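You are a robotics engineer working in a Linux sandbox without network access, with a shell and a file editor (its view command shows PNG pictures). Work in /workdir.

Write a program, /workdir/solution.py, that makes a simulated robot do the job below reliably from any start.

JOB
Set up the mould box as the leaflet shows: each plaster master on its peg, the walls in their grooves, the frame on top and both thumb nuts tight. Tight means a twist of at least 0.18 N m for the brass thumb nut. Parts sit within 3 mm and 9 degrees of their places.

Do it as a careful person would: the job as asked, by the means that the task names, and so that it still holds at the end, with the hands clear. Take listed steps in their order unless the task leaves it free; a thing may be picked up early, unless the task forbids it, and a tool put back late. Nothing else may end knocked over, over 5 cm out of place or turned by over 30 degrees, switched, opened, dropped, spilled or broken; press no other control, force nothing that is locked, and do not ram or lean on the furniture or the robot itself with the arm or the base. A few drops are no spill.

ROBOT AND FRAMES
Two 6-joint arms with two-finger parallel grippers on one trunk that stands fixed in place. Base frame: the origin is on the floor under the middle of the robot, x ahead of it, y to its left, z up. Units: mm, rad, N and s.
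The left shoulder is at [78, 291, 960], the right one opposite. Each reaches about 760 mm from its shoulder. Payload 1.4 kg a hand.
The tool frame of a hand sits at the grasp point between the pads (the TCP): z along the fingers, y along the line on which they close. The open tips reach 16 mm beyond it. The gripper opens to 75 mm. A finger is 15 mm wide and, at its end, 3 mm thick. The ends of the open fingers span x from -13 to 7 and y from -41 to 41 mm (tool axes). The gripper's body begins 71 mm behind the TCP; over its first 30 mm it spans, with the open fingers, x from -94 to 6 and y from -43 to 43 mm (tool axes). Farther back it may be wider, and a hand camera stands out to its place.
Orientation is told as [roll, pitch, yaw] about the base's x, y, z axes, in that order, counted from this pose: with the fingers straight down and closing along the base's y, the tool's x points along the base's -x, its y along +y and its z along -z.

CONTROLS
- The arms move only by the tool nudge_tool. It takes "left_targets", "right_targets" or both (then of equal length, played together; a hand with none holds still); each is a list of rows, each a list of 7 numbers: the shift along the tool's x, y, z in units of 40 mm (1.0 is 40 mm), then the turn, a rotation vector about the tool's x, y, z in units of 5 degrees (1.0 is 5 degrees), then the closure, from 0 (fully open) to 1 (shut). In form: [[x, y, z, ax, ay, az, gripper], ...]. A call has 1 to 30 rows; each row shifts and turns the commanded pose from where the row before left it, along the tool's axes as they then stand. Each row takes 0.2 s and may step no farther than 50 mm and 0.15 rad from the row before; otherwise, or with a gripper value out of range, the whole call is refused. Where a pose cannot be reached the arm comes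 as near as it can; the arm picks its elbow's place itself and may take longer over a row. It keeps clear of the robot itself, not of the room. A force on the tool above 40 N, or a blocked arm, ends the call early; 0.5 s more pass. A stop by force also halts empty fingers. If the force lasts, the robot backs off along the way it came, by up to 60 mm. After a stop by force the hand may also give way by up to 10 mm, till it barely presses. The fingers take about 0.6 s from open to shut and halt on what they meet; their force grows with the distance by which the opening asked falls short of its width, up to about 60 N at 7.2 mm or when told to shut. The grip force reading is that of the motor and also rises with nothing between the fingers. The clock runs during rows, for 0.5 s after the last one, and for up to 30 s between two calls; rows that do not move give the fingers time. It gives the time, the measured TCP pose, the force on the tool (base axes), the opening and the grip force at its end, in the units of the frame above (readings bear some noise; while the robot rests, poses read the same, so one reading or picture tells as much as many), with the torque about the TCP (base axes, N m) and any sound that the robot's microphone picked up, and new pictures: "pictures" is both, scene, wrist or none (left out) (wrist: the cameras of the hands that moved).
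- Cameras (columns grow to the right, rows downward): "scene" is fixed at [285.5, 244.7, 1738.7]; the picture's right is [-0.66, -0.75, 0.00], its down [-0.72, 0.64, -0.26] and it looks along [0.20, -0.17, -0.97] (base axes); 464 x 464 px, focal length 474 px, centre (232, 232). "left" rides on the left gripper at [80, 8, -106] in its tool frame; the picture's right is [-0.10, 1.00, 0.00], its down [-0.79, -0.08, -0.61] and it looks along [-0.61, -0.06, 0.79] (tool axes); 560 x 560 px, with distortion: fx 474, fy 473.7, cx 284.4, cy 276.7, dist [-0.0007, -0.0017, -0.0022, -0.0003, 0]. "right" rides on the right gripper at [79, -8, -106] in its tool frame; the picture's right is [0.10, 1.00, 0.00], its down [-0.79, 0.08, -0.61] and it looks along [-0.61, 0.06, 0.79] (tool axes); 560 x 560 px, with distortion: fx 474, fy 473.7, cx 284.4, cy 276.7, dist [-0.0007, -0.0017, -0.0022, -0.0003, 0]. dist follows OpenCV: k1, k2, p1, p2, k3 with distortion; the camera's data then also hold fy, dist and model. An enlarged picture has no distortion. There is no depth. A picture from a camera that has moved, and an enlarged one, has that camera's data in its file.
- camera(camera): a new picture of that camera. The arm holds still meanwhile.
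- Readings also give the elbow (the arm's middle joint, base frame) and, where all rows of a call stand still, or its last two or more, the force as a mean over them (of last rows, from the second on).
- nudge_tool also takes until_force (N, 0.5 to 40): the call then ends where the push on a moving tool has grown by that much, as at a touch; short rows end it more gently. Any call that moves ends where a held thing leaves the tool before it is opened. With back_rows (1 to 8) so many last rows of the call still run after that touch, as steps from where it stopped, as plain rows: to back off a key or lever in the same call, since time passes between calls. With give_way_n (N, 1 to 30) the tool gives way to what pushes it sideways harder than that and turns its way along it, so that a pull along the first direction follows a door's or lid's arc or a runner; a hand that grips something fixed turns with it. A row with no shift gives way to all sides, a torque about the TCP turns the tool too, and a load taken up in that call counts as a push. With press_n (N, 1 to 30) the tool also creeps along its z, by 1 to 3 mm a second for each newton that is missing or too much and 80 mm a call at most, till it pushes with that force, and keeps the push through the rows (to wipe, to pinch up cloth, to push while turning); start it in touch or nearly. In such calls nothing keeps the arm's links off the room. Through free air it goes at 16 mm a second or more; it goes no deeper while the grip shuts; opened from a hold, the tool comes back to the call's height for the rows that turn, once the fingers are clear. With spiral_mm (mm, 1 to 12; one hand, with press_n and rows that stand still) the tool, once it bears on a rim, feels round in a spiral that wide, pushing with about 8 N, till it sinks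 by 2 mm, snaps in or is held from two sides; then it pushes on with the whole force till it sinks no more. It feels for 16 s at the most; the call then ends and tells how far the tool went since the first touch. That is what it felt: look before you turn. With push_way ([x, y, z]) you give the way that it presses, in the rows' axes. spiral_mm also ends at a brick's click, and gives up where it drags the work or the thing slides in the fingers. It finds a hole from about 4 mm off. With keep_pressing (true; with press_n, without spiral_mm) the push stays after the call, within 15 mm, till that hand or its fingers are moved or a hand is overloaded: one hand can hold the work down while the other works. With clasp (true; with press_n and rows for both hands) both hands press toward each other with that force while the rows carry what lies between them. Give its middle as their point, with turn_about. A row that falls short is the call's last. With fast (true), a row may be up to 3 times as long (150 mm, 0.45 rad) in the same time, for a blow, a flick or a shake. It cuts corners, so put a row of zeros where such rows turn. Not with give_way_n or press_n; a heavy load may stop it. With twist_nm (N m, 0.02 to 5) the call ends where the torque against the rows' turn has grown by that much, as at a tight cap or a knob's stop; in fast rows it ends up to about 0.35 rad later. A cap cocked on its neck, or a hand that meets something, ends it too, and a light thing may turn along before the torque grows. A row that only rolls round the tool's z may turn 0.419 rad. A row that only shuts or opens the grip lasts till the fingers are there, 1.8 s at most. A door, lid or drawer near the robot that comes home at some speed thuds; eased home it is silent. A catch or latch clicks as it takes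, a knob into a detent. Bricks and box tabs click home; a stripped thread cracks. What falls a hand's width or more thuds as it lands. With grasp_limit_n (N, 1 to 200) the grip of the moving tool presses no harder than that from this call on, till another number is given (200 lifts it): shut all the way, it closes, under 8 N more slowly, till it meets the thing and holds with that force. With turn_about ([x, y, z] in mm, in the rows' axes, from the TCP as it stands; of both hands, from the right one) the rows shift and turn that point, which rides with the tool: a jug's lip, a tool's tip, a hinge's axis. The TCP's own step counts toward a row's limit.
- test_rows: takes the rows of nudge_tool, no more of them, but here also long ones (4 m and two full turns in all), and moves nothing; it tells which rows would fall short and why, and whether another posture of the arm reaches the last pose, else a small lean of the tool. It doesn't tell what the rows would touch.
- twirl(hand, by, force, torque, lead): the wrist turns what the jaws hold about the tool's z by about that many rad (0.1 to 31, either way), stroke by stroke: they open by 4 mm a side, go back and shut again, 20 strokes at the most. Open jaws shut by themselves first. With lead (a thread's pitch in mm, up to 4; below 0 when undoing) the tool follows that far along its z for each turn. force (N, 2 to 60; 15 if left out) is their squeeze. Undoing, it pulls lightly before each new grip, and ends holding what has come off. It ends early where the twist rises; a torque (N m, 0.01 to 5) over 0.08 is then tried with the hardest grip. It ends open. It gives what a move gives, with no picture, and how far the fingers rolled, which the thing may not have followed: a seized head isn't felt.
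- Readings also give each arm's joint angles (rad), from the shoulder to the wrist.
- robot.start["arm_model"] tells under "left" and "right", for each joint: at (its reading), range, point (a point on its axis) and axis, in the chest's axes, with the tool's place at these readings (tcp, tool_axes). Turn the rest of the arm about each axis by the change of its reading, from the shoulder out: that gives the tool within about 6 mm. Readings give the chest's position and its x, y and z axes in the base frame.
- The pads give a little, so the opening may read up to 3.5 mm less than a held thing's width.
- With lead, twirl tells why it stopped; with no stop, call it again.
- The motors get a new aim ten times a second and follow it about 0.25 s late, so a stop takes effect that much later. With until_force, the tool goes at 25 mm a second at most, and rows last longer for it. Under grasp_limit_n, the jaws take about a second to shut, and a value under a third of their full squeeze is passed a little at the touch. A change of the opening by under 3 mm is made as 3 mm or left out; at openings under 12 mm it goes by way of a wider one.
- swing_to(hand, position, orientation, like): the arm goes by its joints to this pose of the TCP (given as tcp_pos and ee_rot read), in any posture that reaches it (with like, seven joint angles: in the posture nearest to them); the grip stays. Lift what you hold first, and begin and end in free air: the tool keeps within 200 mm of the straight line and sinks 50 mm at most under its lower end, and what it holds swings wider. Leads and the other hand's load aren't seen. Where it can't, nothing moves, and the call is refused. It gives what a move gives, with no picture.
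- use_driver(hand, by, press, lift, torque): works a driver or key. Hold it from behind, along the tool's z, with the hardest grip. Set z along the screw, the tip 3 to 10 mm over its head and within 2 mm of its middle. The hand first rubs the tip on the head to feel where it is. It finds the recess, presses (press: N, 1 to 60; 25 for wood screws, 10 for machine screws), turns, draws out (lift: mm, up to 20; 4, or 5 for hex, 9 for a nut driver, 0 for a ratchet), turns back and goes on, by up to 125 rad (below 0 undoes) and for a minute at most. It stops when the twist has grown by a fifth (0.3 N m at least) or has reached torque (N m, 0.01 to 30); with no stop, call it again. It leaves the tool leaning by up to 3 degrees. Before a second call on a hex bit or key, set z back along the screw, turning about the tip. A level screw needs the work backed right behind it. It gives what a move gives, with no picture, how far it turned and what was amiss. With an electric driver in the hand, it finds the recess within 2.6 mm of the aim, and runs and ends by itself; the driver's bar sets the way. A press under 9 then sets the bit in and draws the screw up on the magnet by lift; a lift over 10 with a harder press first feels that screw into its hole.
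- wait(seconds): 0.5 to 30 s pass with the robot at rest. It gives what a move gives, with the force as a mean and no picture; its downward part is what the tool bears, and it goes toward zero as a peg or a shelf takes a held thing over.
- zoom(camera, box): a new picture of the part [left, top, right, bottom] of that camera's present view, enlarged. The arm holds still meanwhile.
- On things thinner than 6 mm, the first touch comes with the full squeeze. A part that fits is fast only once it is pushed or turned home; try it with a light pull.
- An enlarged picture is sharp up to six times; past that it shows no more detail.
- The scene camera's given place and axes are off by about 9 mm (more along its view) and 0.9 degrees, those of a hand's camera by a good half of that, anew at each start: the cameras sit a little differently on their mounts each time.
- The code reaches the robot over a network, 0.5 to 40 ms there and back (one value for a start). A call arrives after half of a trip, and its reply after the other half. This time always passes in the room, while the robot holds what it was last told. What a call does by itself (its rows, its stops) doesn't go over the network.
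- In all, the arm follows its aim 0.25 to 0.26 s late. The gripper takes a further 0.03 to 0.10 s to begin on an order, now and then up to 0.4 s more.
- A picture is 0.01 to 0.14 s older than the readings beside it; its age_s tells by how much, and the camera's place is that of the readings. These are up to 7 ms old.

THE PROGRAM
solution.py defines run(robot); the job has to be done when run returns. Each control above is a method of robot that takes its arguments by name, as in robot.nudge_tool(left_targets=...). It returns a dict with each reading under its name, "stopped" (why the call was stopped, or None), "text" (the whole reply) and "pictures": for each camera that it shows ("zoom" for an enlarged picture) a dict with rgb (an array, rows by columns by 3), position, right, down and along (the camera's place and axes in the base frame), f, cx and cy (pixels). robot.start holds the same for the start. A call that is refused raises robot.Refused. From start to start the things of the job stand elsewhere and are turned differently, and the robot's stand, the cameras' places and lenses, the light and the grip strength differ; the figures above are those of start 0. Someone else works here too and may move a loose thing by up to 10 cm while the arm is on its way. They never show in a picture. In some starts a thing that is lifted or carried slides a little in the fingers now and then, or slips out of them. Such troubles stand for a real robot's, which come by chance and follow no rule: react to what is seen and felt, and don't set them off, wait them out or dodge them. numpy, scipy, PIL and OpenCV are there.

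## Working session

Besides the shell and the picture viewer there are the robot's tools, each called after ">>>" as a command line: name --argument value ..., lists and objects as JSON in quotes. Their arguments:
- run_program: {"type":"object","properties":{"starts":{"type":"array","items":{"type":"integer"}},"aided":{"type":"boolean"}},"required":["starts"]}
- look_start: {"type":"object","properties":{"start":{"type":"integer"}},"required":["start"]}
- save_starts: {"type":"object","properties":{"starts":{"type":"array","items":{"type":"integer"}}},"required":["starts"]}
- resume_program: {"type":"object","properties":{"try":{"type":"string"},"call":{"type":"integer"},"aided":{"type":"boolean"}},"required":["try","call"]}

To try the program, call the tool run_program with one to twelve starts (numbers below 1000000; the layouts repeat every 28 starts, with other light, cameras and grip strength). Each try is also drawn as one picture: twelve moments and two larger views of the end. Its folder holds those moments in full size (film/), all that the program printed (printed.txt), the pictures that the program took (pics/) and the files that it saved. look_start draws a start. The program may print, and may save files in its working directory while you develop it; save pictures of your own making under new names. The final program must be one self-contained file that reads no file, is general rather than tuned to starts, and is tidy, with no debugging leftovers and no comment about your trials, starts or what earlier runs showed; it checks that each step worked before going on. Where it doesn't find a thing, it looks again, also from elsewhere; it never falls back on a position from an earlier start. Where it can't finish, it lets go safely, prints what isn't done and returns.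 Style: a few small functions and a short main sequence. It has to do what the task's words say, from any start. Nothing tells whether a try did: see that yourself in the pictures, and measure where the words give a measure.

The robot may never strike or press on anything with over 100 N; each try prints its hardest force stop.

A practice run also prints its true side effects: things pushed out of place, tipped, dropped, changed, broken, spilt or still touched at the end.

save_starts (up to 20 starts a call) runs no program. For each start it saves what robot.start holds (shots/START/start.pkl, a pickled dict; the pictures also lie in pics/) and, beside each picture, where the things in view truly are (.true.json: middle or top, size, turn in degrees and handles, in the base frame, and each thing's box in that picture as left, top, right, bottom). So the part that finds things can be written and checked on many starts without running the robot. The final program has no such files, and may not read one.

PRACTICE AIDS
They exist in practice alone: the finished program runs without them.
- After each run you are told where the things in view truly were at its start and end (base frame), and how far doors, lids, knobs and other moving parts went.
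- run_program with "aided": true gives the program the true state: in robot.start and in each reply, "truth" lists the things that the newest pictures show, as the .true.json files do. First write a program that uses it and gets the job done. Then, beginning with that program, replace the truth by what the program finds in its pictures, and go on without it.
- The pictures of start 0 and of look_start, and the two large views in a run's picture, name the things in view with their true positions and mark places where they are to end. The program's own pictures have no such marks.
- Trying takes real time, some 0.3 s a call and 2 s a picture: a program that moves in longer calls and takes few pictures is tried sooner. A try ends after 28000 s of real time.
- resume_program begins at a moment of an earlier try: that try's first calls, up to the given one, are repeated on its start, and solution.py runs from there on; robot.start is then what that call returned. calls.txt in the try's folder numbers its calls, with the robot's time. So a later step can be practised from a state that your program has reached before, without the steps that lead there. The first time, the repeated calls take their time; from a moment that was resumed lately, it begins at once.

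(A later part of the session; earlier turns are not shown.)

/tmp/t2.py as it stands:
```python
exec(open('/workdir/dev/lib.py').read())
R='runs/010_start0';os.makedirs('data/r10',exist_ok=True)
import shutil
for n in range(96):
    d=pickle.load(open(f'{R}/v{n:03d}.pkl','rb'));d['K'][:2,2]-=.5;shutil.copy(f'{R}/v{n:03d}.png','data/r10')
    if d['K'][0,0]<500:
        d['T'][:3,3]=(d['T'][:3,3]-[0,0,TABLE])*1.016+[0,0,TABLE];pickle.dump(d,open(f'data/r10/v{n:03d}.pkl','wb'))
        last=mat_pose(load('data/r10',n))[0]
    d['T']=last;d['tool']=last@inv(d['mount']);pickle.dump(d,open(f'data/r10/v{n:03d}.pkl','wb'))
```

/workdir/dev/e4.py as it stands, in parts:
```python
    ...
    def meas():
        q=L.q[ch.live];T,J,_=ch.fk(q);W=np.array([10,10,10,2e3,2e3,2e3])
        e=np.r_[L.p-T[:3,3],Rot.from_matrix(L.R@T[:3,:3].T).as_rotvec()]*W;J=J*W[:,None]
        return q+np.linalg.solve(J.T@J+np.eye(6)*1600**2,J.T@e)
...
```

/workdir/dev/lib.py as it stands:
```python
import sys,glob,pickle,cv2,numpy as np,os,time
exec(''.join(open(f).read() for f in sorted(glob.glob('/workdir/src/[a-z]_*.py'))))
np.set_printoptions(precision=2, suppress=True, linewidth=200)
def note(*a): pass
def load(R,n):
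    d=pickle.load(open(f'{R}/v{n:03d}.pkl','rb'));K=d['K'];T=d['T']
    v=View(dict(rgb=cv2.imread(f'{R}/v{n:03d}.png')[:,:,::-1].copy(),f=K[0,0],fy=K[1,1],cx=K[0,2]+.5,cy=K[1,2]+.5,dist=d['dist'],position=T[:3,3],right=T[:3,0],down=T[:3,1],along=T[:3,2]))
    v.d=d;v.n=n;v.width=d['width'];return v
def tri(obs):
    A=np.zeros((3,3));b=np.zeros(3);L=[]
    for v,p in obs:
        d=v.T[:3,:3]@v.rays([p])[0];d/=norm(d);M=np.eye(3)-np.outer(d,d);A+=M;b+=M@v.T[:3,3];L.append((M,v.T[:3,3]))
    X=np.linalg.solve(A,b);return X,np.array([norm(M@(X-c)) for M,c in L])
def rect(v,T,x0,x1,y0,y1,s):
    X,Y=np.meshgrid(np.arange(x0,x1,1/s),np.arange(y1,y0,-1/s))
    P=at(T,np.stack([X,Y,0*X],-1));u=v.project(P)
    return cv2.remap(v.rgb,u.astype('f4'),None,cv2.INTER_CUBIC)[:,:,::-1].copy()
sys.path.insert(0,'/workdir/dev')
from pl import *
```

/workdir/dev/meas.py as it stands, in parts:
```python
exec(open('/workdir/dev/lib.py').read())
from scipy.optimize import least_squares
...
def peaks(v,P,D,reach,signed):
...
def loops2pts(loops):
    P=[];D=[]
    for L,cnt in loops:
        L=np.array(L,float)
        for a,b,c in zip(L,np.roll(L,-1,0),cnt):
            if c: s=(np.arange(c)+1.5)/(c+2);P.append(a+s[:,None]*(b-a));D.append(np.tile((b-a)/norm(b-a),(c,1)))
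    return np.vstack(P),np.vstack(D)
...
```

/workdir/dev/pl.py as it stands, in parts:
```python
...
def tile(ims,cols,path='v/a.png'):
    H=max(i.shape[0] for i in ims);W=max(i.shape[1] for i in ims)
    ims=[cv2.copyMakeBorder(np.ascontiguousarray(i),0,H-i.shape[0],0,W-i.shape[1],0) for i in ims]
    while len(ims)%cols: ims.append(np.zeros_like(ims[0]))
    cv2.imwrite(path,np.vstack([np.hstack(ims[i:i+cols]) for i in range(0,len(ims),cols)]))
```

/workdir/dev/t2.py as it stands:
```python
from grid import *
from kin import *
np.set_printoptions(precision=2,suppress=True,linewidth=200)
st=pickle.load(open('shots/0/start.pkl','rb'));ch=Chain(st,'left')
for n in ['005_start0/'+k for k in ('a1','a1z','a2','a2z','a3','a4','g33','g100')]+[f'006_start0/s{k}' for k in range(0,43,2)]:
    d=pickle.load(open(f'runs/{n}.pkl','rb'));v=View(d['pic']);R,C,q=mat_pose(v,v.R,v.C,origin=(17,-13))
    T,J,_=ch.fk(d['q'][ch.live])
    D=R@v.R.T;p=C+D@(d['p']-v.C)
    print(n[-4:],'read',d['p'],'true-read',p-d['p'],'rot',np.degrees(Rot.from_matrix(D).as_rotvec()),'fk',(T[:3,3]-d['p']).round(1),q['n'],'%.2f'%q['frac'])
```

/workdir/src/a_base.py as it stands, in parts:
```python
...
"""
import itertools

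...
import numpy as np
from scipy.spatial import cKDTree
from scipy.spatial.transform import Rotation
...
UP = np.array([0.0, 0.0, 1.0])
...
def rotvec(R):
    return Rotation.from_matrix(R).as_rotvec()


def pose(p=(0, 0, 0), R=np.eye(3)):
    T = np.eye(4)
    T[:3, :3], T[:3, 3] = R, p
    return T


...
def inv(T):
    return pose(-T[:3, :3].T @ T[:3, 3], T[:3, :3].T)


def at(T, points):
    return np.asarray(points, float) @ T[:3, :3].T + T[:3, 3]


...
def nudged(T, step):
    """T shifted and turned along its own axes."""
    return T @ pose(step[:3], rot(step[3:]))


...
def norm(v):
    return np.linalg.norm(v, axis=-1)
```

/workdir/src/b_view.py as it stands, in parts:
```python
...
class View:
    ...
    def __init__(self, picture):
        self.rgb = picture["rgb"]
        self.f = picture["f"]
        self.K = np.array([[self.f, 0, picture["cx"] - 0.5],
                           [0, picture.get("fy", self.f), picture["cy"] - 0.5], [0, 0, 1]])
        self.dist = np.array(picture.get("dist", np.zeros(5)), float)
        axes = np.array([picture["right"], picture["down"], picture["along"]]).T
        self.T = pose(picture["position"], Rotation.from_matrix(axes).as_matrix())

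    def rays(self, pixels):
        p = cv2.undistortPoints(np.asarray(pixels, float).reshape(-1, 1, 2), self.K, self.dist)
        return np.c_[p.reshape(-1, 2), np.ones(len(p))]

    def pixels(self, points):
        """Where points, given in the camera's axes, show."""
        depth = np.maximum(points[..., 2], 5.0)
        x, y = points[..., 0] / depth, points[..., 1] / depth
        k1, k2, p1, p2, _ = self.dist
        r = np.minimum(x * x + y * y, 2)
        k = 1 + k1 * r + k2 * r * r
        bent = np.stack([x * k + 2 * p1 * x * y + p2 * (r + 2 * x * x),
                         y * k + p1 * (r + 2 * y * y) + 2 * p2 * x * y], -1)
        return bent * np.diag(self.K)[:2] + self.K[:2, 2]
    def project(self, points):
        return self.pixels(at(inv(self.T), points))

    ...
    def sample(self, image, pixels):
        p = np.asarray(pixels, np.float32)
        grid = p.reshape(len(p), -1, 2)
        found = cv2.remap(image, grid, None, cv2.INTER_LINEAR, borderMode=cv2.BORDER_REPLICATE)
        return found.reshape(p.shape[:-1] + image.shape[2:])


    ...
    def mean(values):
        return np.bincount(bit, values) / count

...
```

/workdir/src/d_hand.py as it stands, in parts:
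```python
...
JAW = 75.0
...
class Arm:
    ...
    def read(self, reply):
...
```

View /workdir/v/a.png

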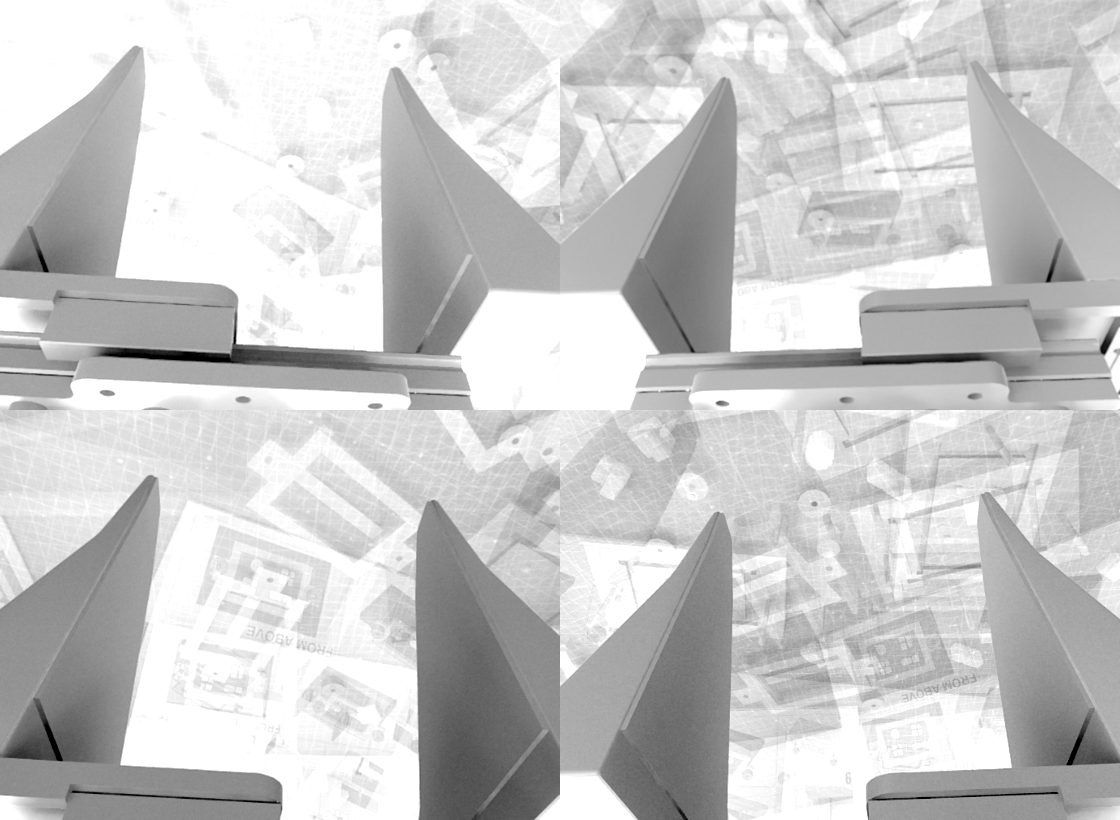

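View /workdir/v/b.png

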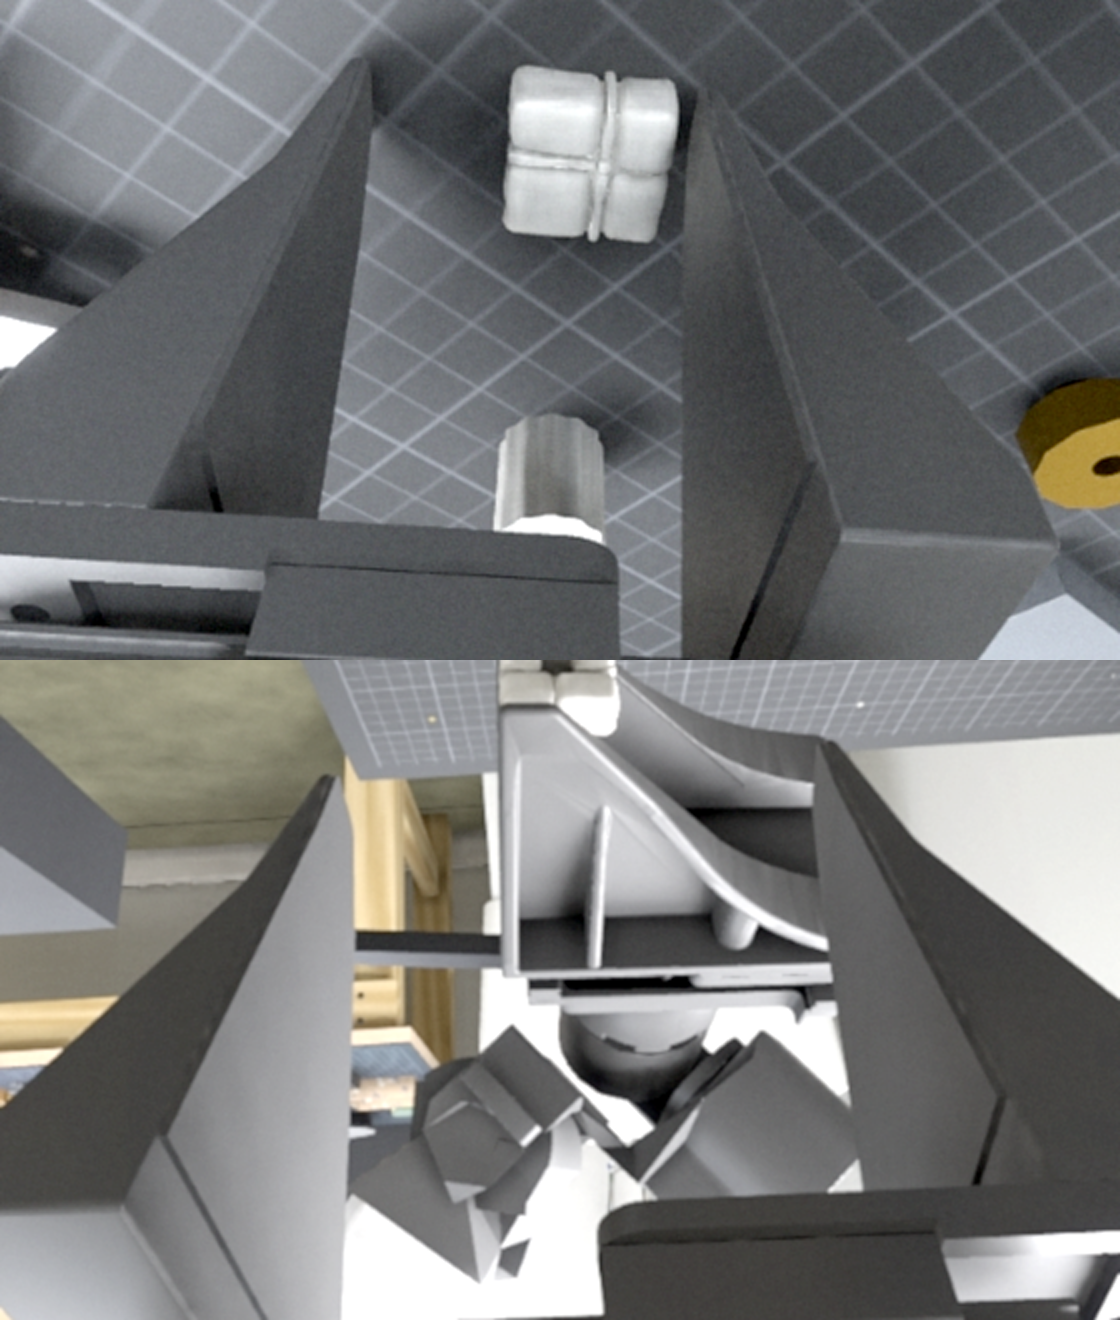

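```bash
cd /workdir && cat > /tmp/t1.py <<'E'
exec(open('/workdir/dev/meas.py').read())
C=[]
for s in range(12):
  for r in (range(2,8),range(8,14)):
    V=[load(f'runs/011_start{s}',n) for n in r];v=V[0]
    m=np.mean([np.log(w.rgb+10.) for w in V],0);v.rgb=((m-3)*110).clip(0,255).astype('u1');v.T=v.d['mount'].copy();C.append(v)
def back(v,px,axis,val):
    d=v.rays(px)@v.T[:3,:3].T;return v.T[:3,3]+d*((val-v.T[axis,3])/d[:,axis])[:,None]
v=C[1];print(v.T)
print(back(v,[(137,196),(145,212),(143,250),(135,300),(126,370),(117,425)],1,-37.5),back(v,[(396,217),(386,235),(382,260),(383,330),(384,400),(386,490)],1,37.5))
print(back(v,[(130,198),(88,260),(45,292),(0,322)],0,7),back(v,[(400,220),(438,280),(500,338),(558,395)],0,7))
print(back(v,[(30,377),(85,283)],1,-37.5),back(v,[(471,404),(489,440)],1,37.5))
ZI=np.array([16,15,10,0,-10,-20,-30,-40.]);ZO=np.array([16,10,0,-10,-20,-30,-40.])
def pts(xi,to):
    P=[];D=[]
    for s in (1,-1):
        L=np.r_[np.c_[xi[::-1],np.full(len(ZI),37.5),ZI[::-1]],[[6,37.5,16]],np.c_[np.full(len(ZO),6),37.5+to,ZO]]*[1,s,1]
        cnt=[6]*5+[4,2,2,3]+[5]+[8]*5+[0]
        p,d=loops2pts([(L,cnt)]);P.append(p);D.append(d*s)
    return np.vstack(P),np.vstack(D)
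xi=np.array([-3,-6,-12,-21,-30,-39,-48,-57.]);to=np.array([2.5,3.5,5,7,11,15,19.])
def est(v):
    g=cv2.GaussianBlur(v.rgb.astype('f4').mean(2),(0,0),1.5);gy,gx=np.gradient(g);G=np.dstack([gx,gy]);G/=(norm(G)+2)[...,None]
    P,D=pts(xi,to);best=(-1e9,)
    for dz in range(-10,11,2):
      for roll in (-.02,0,.02):
        T0=v.T;v.T=nudged(T0,[0,0,dz,0,0,roll]);u=v.project(P);t=v.project(P+D)-u;t/=norm(t)[:,None];n=np.c_[t[:,1],-t[:,0]];v.T=T0
        S=np.stack(np.meshgrid(np.arange(-50,51,2),np.arange(-50,51,2)),-1).reshape(-1,2)
        sc=(v.sample(G,u[None]+S[:,None])*n).sum(2).mean(1)*SG;k=sc.argmax()
        if sc[k]>best[0]: best=(sc[k],np.array([-S[k,0]*.28,-S[k,1]*.28,dz,0,0,roll]))
    return best
for SG in (1,-1): print(SG,est(C[1]),est(C[0]))
pickle.dump([(v.rgb,v.K,v.dist,v.T) for v in C],open('data/fingers.pkl','wb'))
E
python3 /tmp/t1.py
```

```text
[[   0.1    -0.79   -0.61   79.48]
 [   1.      0.08    0.06   -7.84]
 [   0.     -0.61    0.79 -107.02]
 [   0.      0.      0.      1.  ]]
[[ 21.91 -37.5   -5.64]
 [ 14.26 -37.5   -0.07]
 [  5.91 -37.5   -5.28]
 [ -1.59 -37.5  -16.57]
 [-12.86 -37.5  -29.75]
 [-19.78 -37.5  -40.61]] [[  1.85  37.5   30.66]
 [ -8.79  37.5   36.  ]
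 [-17.51  37.5   32.75]
 [-31.72  37.5   10.98]
 [-44.6   37.5   -8.78]
 [-58.79  37.5  -32.02]]
[[  7.   -46.86  19.05]
 [  7.   -48.97 -12.82]
 [  7.   -54.24 -25.75]
 [  7.   -59.28 -36.01]] [[  7.    35.44  19.87]
 [  7.    39.78  -9.67]
 [  7.    49.01 -30.03]
 [  7.    55.44 -45.7 ]]
[[ 25.59 -37.5  -64.26]
 [ 24.37 -37.5  -42.06]] [[  4.53  37.5  -47.35]
 [  5.96  37.5  -56.51]]
1 (np.float64(0.633913998264188), array([ 4.48,  2.8 ,  4.  ,  0.  ,  0.  , -0.02])) (np.float64(0.5241237613084219), array([-0.56,  0.  ,  0.  ,  0.  ,  0.  ,  0.  ]))
-1 (np.float64(0.14186606952877762), array([-3.92,  6.72, -6.  ,  0.  ,  0.  , -0.02])) (np.float64(0.12663252802823477), array([ 12.88, -12.32,   4.  ,   0.  ,   0.  ,   0.  ]))
```

```bash
cd /workdir && python3 - <<'E'
s=open('/tmp/t1.py').read()
s=s[:s.index('v=C[1];print')]+s[s.index('ZI=np'):s.index('for SG in')]+'''
SG=1
M=[v.T.copy() for v in C];E=np.array([est(v)[1] for v in C]);x0=6.
def pts2(g):
    P,D=pts(g[:8],g[8:15]);P=P.copy();return P,D
g=np.r_[xi,to]
for r in (14,10,6,4,3,3):
    P,D=pts2(g);obs=[]
    for v,m,e in zip(C,M,E): v.T=nudged(m,e);obs.append(peaks(v,P,D,r,True))
    def res(p):
        P,D=pts2(p[:15]);out=[]
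        for v,m,e,(u,n,ok) in zip(C,M,p[15:].reshape(-1,6),obs):
            v.T=nudged(m,e);ok=ok&(u[:,1]<400);d=((v.project(P)-u)*n).sum(1)[ok];out+=[np.sign(d)*np.sqrt(np.log1p(d*d)),e/[3,3,4,.006,.006,.006]*.7]
        return np.concatenate(out+[(p[:15]-np.r_[xi,to])*.05])
    s=least_squares(res,np.r_[g,E.ravel()],x_scale='jac',max_nfev=6);g=s.x[:15];E=s.x[15:].reshape(-1,6);print(r,g,np.median(abs(s.fun)))
print(E*[1,1,1,57,57,57],E.mean(0)*[1,1,1,57,57,57],E.std(0)*[1,1,1,57,57,57])
ims=[]
for v,m,e in list(zip(C,M,E))[:4]:
    v.T=nudged(m,e);im=v.rgb.copy()
    for q in v.project(pts2(g)[0]): cv2.circle(im,tuple((q*16).round().astype(int).tolist()),10,(0,0,255),-1,cv2.LINE_AA,4)
    ims.append(im[170:420])
tile([cv2.resize(i,None,fx=2,fy=2,interpolation=cv2.INTER_CUBIC) for i in ims[:2]],1)
'''
open('/tmp/t2.py','w').write(s)
E
time python3 /tmp/t2.py
```

```text
14 [ -4.3   -5.2  -10.87 -18.61 -24.17 -30.44 -33.87 -57.     2.65   3.82   5.55   7.29  11.38  15.61  19.78] 0.18083877456127365
10 [ -4.76  -6.   -10.91 -19.22 -25.42 -31.87 -36.34 -57.     2.58   3.63   5.43   7.09  11.1   15.32  19.43] 0.14162102351146794
6 [ -4.95  -5.99 -10.88 -19.2  -25.44 -31.74 -36.73 -57.     2.58   3.63   5.44   7.1   11.13  15.36  19.49] 0.1269265662926462
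4 [ -5.03  -5.94 -10.88 -19.22 -25.42 -31.74 -36.73 -57.     2.6    3.64   5.45   7.11  11.13  15.36  19.49] 0.12239373708031356
3 [ -5.05  -5.93 -10.88 -19.21 -25.42 -31.74 -36.77 -57.     2.59   3.64   5.45   7.11  11.13  15.37  19.49] 0.12256990425902843
3 [ -5.06  -5.93 -10.87 -19.22 -25.43 -31.75 -36.73 -57.     2.59   3.64   5.45   7.11  11.14  15.37  19.5 ] 0.12135331534900178
[[ -1.05   2.64  -5.52   0.5   -0.1   -0.83]
 [  6.51   3.53  -0.78  -0.24  -0.43   0.  ]
 [ -5.23  -2.11  -5.31  -0.04  -0.29  -0.06]
 [ -0.37  -3.85  -0.98  -0.28   0.05  -0.13]
 [  0.13  -1.48  -0.06   0.18  -0.54  -0.38]
 [  4.39   3.41  -0.    -0.21   0.37  -0.07]
 [  4.13  -5.27  -1.3    0.4   -0.26  -0.43]
 [ -1.94  -3.15  11.49   0.11  -0.27  -0.28]
 [ -4.03  -1.16   1.5   -0.    -0.11  -0.16]
 [  0.35  -2.23  -3.46   0.53   0.65   0.18]
 [  4.98  -1.17   3.16  -0.08  -0.06  -0.35]
 [  4.6   -1.09  -3.23  -0.05   0.44   0.45]
 [ -5.07  -3.9    7.64   0.08   0.02  -0.48]
 [  3.14  -7.     4.86  -0.23   0.41   0.36]
 [ -5.3   -3.92   8.23  -0.39   0.18  -0.57]
 [ -5.34   1.98 -12.88   0.1    0.3   -0.04]
 [  3.27  -8.17   7.08  -0.18   0.18   0.15]
 [  3.51  -3.09  -1.64   0.31   0.58   0.35]
 [ -2.3    2.37   0.12   0.74  -0.03  -0.32]
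 [  1.14   5.69  -0.02  -0.45  -0.11   0.27]
 [ -1.48   3.35   2.77   0.23  -0.4   -0.13]
 [ -4.12  -3.77   2.89  -0.1   -0.01  -0.31]
 [ -1.76  -5.69   4.63   0.27  -0.04  -0.39]
 [ -1.     2.03  -5.51  -0.22   0.27   0.15]] [-0.12 -1.34  0.57  0.04  0.03 -0.13] [3.64 3.63 5.23 0.3  0.31 0.32]
real	0m51.250s
user	0m59.262s
sys	0m1.077s
```

View /workdir/v/a.png

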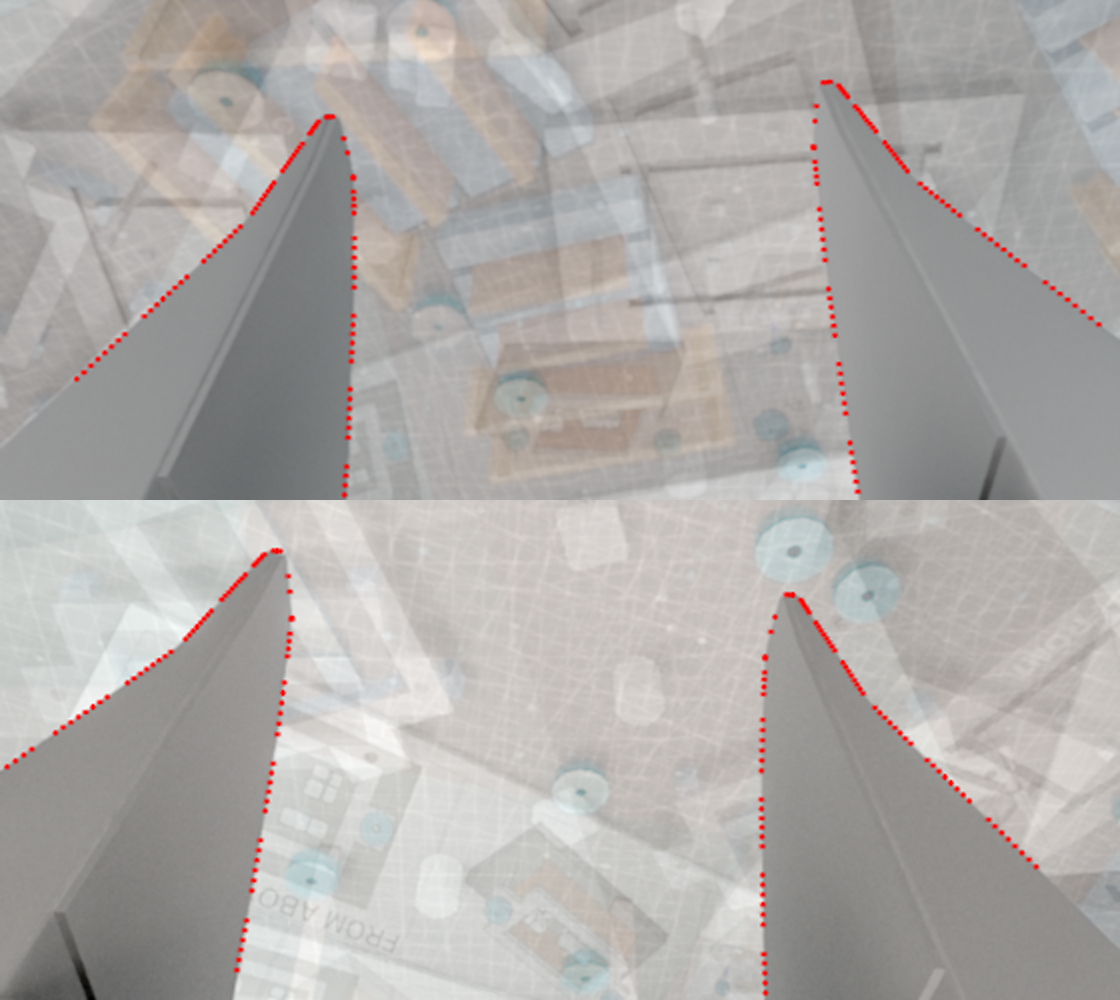

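```bash
cd /workdir && cat > src/c_shape.py <<'E'
# ---------------------------------------------------------------- shapes

GREY = np.array([[1, 1, 1]]) / 3
BLUE = np.array([[0, 0, 1], [-1, 0, 1]])
BRASS = np.array([[0.5, 0.5, 0], [0.7, 0.5, -1.2]])
WOOD = np.array([[1, 0, -1]])
METAL = np.array([[1, 1, 1], [-0.5, -0.5, -0.5]]) / 3
CORNERS = np.array(list(itertools.product((-1, 1), repeat=3)))


def oblong(a, b):
    return [(-a, -b), (a, -b), (a, b), (-a, b)]


def ring(radius, count, x=0.0):
    turn = (np.arange(count) + 0.5) * 2 * np.pi / count
    return np.c_[x + radius * np.cos(turn), radius * np.sin(turn)]


def mirrored(half):
    """An outline from its half at x > 0."""
    return [*half, *[(-x, y) for x, y in half[::-1]]]


def block(a, b, low, high, x=0.0, y=0.0):
    """A box as its middle and its half sizes."""
    return np.array([[x, y, (low + high) / 2], [a, b, (high - low) / 2]])


def segment(a, b, out, first, second):
    """Points along an edge, each with its direction, its outward side and its two faces' normals."""
    a, b = np.array(a, float), np.array(b, float)
    length = norm(b - a)
    count = int(np.clip(length / 1.5, 1, 12 + length / 5))
    share = 0.5 + (np.arange(count) - (count - 1) / 2) / count * max(1 - 1.5 / length, 0)
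    return [np.array([a + s * (b - a), (b - a) / length, out, first, second]) for s in share]


def prism(outline, high, low=None):
    """The edges of an upright prism with an anticlockwise outline; without low, of its top alone."""
    corner = np.c_[outline, np.zeros(len(outline))]
    after = np.roll(corner, -1, 0)
    side = np.cross(after - corner, UP) / norm(after - corner)[:, None]
    edges = []
    for a, b, n, before in zip(corner, after, side, np.roll(side, 1, 0)):
        edges += segment(a + UP * high, b + UP * high, n, UP, n)
        if low is not None:
            edges += segment(a + UP * low, b + UP * low, -UP, -UP, n)
            edges += segment(a + UP * low, a + UP * high, n + before, before, n)
    return edges


class Shape:
    """Edges that show in pictures, the colours that tell them, and boxes that stand for the bulk."""

    def __init__(self, edges, boxes, colours, period, rough=0.0, rim_only=False):
        self.edges, self.boxes, self.colours = np.array(edges), np.array(boxes), colours
        self.period, self.rough, self.rim_only = period, rough, rim_only
        corners = (self.boxes[:, None, 0] + self.boxes[:, None, 1] * CORNERS).reshape(-1, 3)
        self.size = corners.max(0)


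def plaster(outlines, boxes, period):
    """The masters' edges are rounded, so their outline lies a little inside their boxes."""
    return Shape(sum((prism(o, high - 0.5, low + 0.5) for o, low, high in outlines), []),
                 boxes, GREY, period, rough=0.4, rim_only=True)


PLATE_TOP, GROOVE_FLOOR, WALL_HEIGHT, STUD_X, STUD_TOP, PEG_TOP = 14.0, 8.0, 44.0, 81.0, 72.0, 20.0
GROOVE = mirrored([(68.5, -42.5), (68.5, -35.5), (62.5, -35.5), (62.5, 35.5), (68.5, 35.5), (68.5, 42.5)])
PLATE = Shape(prism(oblong(98, 62), 14) + prism(GROOVE[::-1], 14) + prism(oblong(55.5, 35.5), 14),
              [block(98, 62, 0, 14), block(3, 3, 14, 72, -81), block(3, 3, 14, 72, 81)], GREY, 2 * np.pi)
LONG_WALL = Shape(prism(mirrored([(55.5, -3), (55.5, -0.5), (62.5, -0.5), (62.5, -3), (68, -3), (68, 3)]), 44),
                  [block(68, 3, 0, 44)], BLUE, 2 * np.pi)
SHORT_WALL = Shape(prism(oblong(38, 3), 44), [block(38, 3, 0, 44)], BLUE, np.pi)
FRAME = Shape(prism(mirrored([(68, -46), (68, -15), (92, -15), (92, 15), (68, 15), (68, 46)]), 6)
              + prism(oblong(53, 33)[::-1], 6) + prism(ring(3.75, 8, 81)[::-1], 6) + prism(ring(3.75, 8, -81)[::-1], 6),
              [block(68, 6.5, 0, 6, 0, 39.5 * s) for s in (1, -1)] + [block(7.5, 46, 0, 6, 60.5 * s) for s in (1, -1)]
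              + [block(12, 15, 0, 6, 80 * s) for s in (1, -1)], METAL, np.pi)
NUT = Shape(prism(ring(13.5, 12), 15) + prism(ring(3.3, 8)[::-1], 15), [block(12, 12, 0, 15)], BRASS, np.pi / 6)
HOLDER = Shape(prism(oblong(50, 85), 19), [block(50, 85, 0, 19)], WOOD, np.pi)
REST = Shape(prism(oblong(66, 6), 5), [block(6, 50, 0, 14, 60 * s) for s in (1, -1)] + [block(66, 6, 0, 5)], WOOD, np.pi)
WALL_BLOCK = plaster([(oblong(18.6, 6.1), 0, 19)], [block(19, 6.5, 0, 19)], np.pi)
DOUBLE_STEP = plaster([(oblong(12.1, 12.1), 0, 12), (np.add(oblong(12.1, 5.85), (0, 6.25)), 11, 22)],
                      [block(12.5, 12.5, 0, 12), block(12.5, 6.25, 12, 22, 0, 6.25)], 2 * np.pi)
COLUMN = Shape(prism(ring(10.3, 12), 24, 0), [block(9, 9, 0, 24)], GREY, np.pi / 6, rough=0.2, rim_only=True)
FLOOR = plaster([(oblong(12.1, 12.1), 0, 12)], [block(12.5, 12.5, 0, 12)], np.pi / 2)

FINGER_Z = np.array([16, 15, 10, 0, -10, -20, -30, -40, -57, -71])
FINGER_BACK = np.array([-5, -6, -10.9, -19.2, -25.4, -31.8, -36.7, -48, -75, -94])
FINGER_THICK = np.array([2.6, 2.8, 3.6, 5.45, 7.1, 11.1, 15.4, 19.5, 27, 30])


def finger_outline(width):
    """The edges of the fingers as the hand's camera sees them."""
    edges = []
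    for s in (1, -1):
        inner = np.c_[FINGER_BACK, np.zeros(10), FINGER_Z][5::-1]
        outer = np.c_[np.full(10, 6), FINGER_THICK, FINGER_Z][:8]
        line = (np.r_[inner, [[6, 0, 16]], outer] + [0, width / 2, 0]) * [1, s, 1]
        outs = [(0, -s, 0)] * 6 + [(1, 0, 1)] + [(0, s, 0)] * 7
        for a, b, out in zip(line, line[1:], outs):
            edges += segment(a, b, out, -UP, -UP)
    return Shape(edges, [block(0, 0, 0, 0)], -GREY, 0)


def hand_solids(width):
    """The corners of convex pieces that hide things from the hand's camera, in tool axes."""
    solids = [CORNERS * [70, 120, 20] + [-42, 0, -87]]
    for s, part in itertools.product((1, -1), (slice(0, 5), slice(4, 10))):
        solids.append([(x, s * (width / 2 + y), z + 1) for z, back, thick in np.c_[FINGER_Z, FINGER_BACK, FINGER_THICK][part]
                       for x in (7, back - 1) for y in (-0.6, thick + 1)])
    return solids


def box_planes(T, box):
    normals = np.r_[T[:3, :3].T, -T[:3, :3].T]
    return np.c_[normals, -normals @ at(T, box[0]) - np.tile(box[1], 2)]


def hidden(eye, points, solids, beyond=1.0):
    """Which points lie behind a solid, given by its planes."""
    found = np.zeros(len(points), bool)
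    for planes in solids:
        rate, room = (points - eye) @ planes[:, :3].T, -(planes[:, :3] @ eye + planes[:, 3])
        t = room / np.where(abs(rate) < 1e-9, 1e-9, rate)
        found |= np.where(rate < 0, t, 0).max(1) < np.where(rate >= 0, t, beyond).min(1).clip(None, beyond)
    return found


# ---------------------------------------------------------------- laying shapes on pictures

def visible_edges(shape, T, view, solids):
    """Which edge points of a shape show in a view."""
    eye, P = at(inv(T), view.T[:3, 3]), shape.edges[:, 0]
    facing = np.einsum("nfk,nk->nf", shape.edges[:, 3:], eye - P) > 0
    shown = facing.any(1)
    if shape.rim_only:
        own = [box_planes(np.eye(4), box - [[0], [1.7]]) for box in shape.boxes]
        shown &= ~facing.all(1) & ~hidden(eye, P, own, 9)
    return shown & view.shows(at(T, P), solids)


def edge_misses(shape, T, view, shown, reach):
    """For edge points: their places, how their pixels move, the way (px) to the likeliest edge, its contrast."""
    P, along, out = at(T, shape.edges[shown, 0]), *(shape.edges[shown, k] @ T[:3, :3].T for k in (1, 2))
    u = view.project(P)
    tangent = view.project(P + along) - u
    tangent /= norm(tangent)[:, None] + 1e-9
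    normal = tangent[:, ::-1] * [1, -1]
    moves = np.stack([((view.project(P + e * 0.1) - u) * normal).sum(1) * 10 for e in np.eye(3)], 1)
    sign = np.where((moves * out).sum(1) < 0, -1, 1)[:, None]
    normal, moves = normal * sign, moves * sign
    span = max(reach * np.median(norm(moves)), 2.0)
    step = max(0.5, span / 16)
    offsets = np.arange(-int(span / step) - 5, int(span / step) + 6) * step
    line = u[:, None] + offsets[:, None] * normal[:, None]
    profile = sum(view.sample(view.smooth, line + k * tangent[:, None]) for k in (-1.5, 0, 1.5)) / 3
    level = profile.mean(2)
    tones = profile @ shape.colours.T
    drop = (tones[:, :-4] + tones[:, 1:-3] - tones[:, 3:-1] - tones[:, 4:]).max(2) / 2
    offsets, floor = offsets[3:-3], np.minimum(level[:, 1:-5], level[:, 5:-1])
    before, middle, after = drop[:, :-2], drop[:, 1:-1], drop[:, 2:]
    contrast = np.maximum(middle, 0) / (np.maximum(middle, 0) + 0.15 * floor + 5)
    merit = contrast ** 2 * (middle >= before) * (middle >= after) * np.exp(-0.7 * (offsets / span) ** 2)
    best = np.arange(len(P)), merit.argmax(1)
    bend = np.minimum(before + after - 2 * middle, -1e-6)[best]
    miss = offsets[best[1]] + step * np.clip((before - after)[best] / (2 * bend), -1, 1)
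    return P, moves, miss, contrast[best] * (merit[best] > 0)


def fit(shape, T, views, spread, reach=4.0, solids=(), about=None):
    """The pose near T that lays a shape on the views' edges, and which share of its edges is found there.

    The spread tells how far it may shift along and turn about the axes of the pose about.
    """
    about = T if about is None else about
    spread, held, change = np.array(spread, float), inv(about) @ T, np.zeros(6)
    reaches = [r for r in reach * 0.6 ** np.arange(8) if r > 1.2] + [1.2, 1.0]
    for k, r in enumerate(reaches):
        if k in (0, len(reaches) - 2):
            sights = [(v, visible_edges(shape, T, v, solids)) for v in views]
            sights = [(v, shown) for v, shown in sights if shown.sum() > 3]
        if sum(shown.sum() for _, shown in sights) < 12:
            return T, 0.0
        P, moves, miss, contrast = map(np.concatenate, zip(*(edge_misses(shape, T, *s, r) for s in sights)))
        pivot = nudged(about, change)
        push = moves @ pivot[:3, :3]
        J = np.c_[push, np.cross(at(inv(pivot), P), push)] * spread
        noise = np.hypot(0.7, (0.1 + shape.rough) * norm(moves))
        step = np.zeros(6)
        for wide in (0.6, 0.35, 0.25):
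            weight = contrast ** 2 / noise ** 2 / (1 + ((miss - J @ step) / np.maximum(noise, wide * r * norm(moves))) ** 2) ** 2
            weight = weight * 0.3
            step = np.linalg.solve((J.T * weight) @ J + np.eye(6), (J.T * weight) @ miss - change / np.maximum(spread, 1e-9))
        change = change + step * spread
        T = nudged(about, change) @ held
    agrees = np.exp(-0.5 * ((miss - J @ step) / (1.3 * noise)) ** 2)
    return T, float((agrees * np.minimum(contrast / 0.6, 1)).mean())


E
python3 - <<'E'
s=open('/workdir/src/b_view.py').read()
s=s.replace('''        self.T = pose(picture["position"], Rotation.from_matrix(axes).as_matrix())
''','''        self.T = pose(picture["position"], Rotation.from_matrix(axes).as_matrix())
        blurred = cv2.GaussianBlur(self.rgb.astype("f4"), (0, 0), 0.7)
        self.smooth = cv2.morphologyEx(blurred, cv2.MORPH_OPEN, cv2.getStructuringElement(cv2.MORPH_ELLIPSE, (5, 5)))
        self.hand = []

    def hide_hand(self, mount, width):
        """Notes what the fingers and their rail hide."""
        self.hand = [np.unique(ConvexHull(at(inv(mount), s)).equations.round(3), axis=0) for s in hand_solids(width)]

    def shows(self, points, solids=()):
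        local = at(inv(self.T), points)
        shown = (abs(self.pixels(local) - 279.5) < 273).all(1) & (local[:, 2] > 20)
        shown[shown] = ~hidden(np.zeros(3), local[shown], self.hand) & ~hidden(self.T[:3, 3], points[shown], solids)
        return shown
''')
open('/workdir/src/b_view.py','w').write(s)
s=open('/workdir/src/a_base.py').read()
s=s.replace("from scipy.spatial import cKDTree","from scipy.spatial import ConvexHull, cKDTree")
open('/workdir/src/a_base.py','w').write(s)
s=open('/workdir/dev/lib.py').read()
s+='''
def overlay(v,items,solids=(),box=None,k=1):
    im=v.rgb[:,:,::-1].copy();o=np.zeros(2)
    if box is not None:
        o=np.array(box[:2]).astype(int).clip(0,560-box[2]);im=im[o[1]:o[1]+box[2],o[0]:o[0]+box[2]]
    im=cv2.resize(im,None,fx=k,fy=k,interpolation=cv2.INTER_CUBIC)
    for sh,T in items:
        for q in (v.project(at(T,sh.edges[visible_edges(sh,T,v,solids),0]))-o+.5)*k-.5: cv2.circle(im,tuple((q*16).round().astype(int).tolist()),10,(0,0,255),-1,cv2.LINE_AA,4)
    return im
'''
open('/workdir/dev/lib.py','w').write(s)
E
cat >> src/c_shape.py <<'E'
def true_mount(views, mount):
    """The camera's true place on the hand, from the open fingers' outline in the mean of several views."""
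    mean = copy.copy(views[0])
    mean.smooth = (np.mean([np.log(v.smooth + 10) for v in views], axis=0) - 3) * 110
    mean.T, mean.hand, shape = mount, [], finger_outline(JAW)
    shifts = [mount[:3, :3] @ (x, y, 0) for x in (-6, 0, 6) for y in (-6, 0, 6)]
    fits = [fit(shape, pose(s), [mean], [5, 5, 5, 0.006, 0.006, 0.006], 6, about=mount) for s in shifts]
    T, score = max(fits, key=lambda f: f[1])
    return inv(T) @ mount, score


E
sed -i 's/^import itertools/import copy\nimport itertools/' src/a_base.py
cat > /tmp/t1.py <<'E'
exec(open('/workdir/dev/lib.py').read())
M={}
for s in range(12):
  for nm,r in (('left',range(2,8)),('right',range(8,14))):
    V=[load(f'runs/011_start{s}',n) for n in r];m0=V[0].d['mount'];t=time.time()
    m,sc=true_mount(V,m0);M[s,nm]=m;D=inv(m0)@m;print(s,nm,D[:3,3],np.degrees(rotvec(D[:3,:3])),round(sc,2),round(time.time()-t,2),'| mount',m[:3,3])
pickle.dump(M,open('data/mounts.pkl','wb'))
E
python3 /tmp/t1.py
```

```text
0 left [-0.47  1.57 -5.53] [ 0.01 -0.21 -0.28] 0.45 0.22 | mount [  81.9     7.74 -111.36]
0 right [ 5.57  3.6  -0.56] [-0.13 -0.08 -0.09] 0.78 0.16 | mount [  77.53   -2.04 -109.67]
1 left [-5.68 -2.1  -5.  ] [ 0.02 -0.11 -0.07] 0.53 0.17 | mount [  85.09    2.94 -108.75]
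1 right [-0.34 -3.54 -0.78] [-0.07  0.05 -0.09] 0.65 0.17 | mount [  82.49   -8.68 -105.32]
2 left [-0.59 -1.91 -0.15] [-0.03 -0.24 -0.31] 0.59 0.17 | mount [  80.44    7.92 -105.2 ]
2 right [5.08 3.47 0.17] [-0.15  0.12  0.01] 0.92 0.17 | mount [  77.44   -2.85 -108.95]
3 left [ 3.8  -5.86 -1.77] [ 0.04 -0.06 -0.26] 0.55 0.17 | mount [  84.42   11.66 -103.77]
3 right [-2.29 -3.23 11.5 ] [ 0.09 -0.12 -0.27] 0.82 0.18 | mount [ 75.    -9.28 -95.88]
4 left [-4.23 -1.29  1.61] [-0.04 -0.02 -0.12] 0.54 0.18 | mount [  79.47    3.67 -104.12]
4 right [ 1.51 -3.2  -3.35] [0.13 0.21 0.17] 0.74 0.16 | mount [  84.56   -6.92 -107.39]
5 left [ 5.1  -1.21  3.06] [-0.1  -0.08 -0.23] 0.61 0.19 | mount [  78.18   13.18 -103.33]
5 right [ 5.09 -1.02 -3.05] [0.03 0.24 0.4 ] 0.86 0.17 | mount [  82.58   -3.05 -108.53]
6 left [-4.71 -4.    7.57] [-0.01 -0.08 -0.23] 0.6 0.18 | mount [ 78.07   2.94 -98.02]
6 right [ 3.62 -6.78  4.97] [-0.08  0.21  0.31] 0.8 0.18 | mount [ 82.53  -4.7  -99.1 ]
7 left [-4.55 -3.45  8.28] [-0.11 -0.07 -0.3 ] 0.67 0.18 | mount [ 76.96   3.34 -97.68]
7 right [ -4.71   1.77 -12.79] [0.05 0.08 0.04] 0.8 0.17 | mount [  84.22  -13.03 -116.31]
8 left [ 3.45 -7.92  7.11] [-0.04  0.09  0.1 ] 0.6 0.19 | mount [ 81.79  11.61 -95.98]
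8 right [ 4.42 -3.56 -1.45] [0.14 0.22 0.32] 0.77 0.18 | mount [  83.44   -3.32 -105.72]
9 left [-2.24  1.05  0.21] [ 0.08 -0.02 -0.19] 0.49 0.16 | mount [  78.21    5.61 -106.78]
9 right [0.83 5.94 0.25] [-0.24 -0.    0.18] 0.78 0.17 | mount [  75.13   -6.75 -110.26]
10 left [-2.22  2.98  2.64] [ 0.04 -0.08 -0.12] 0.6 0.18 | mount [  75.08    4.94 -106.25]
10 right [-3.98 -3.65  2.81] [-0.03 -0.04 -0.21] 0.75 0.18 | mount [  80.44  -12.   -102.38]
11 left [-1.66 -6.03  4.62] [ 0.1  -0.05 -0.27] 0.7 0.17 | mount [ 82.22   6.45 -99.04]
11 right [-0.66  2.09 -5.41] [-0.15  0.15  0.15] 0.81 0.16 | mount [  80.97   -8.34 -112.38]
```

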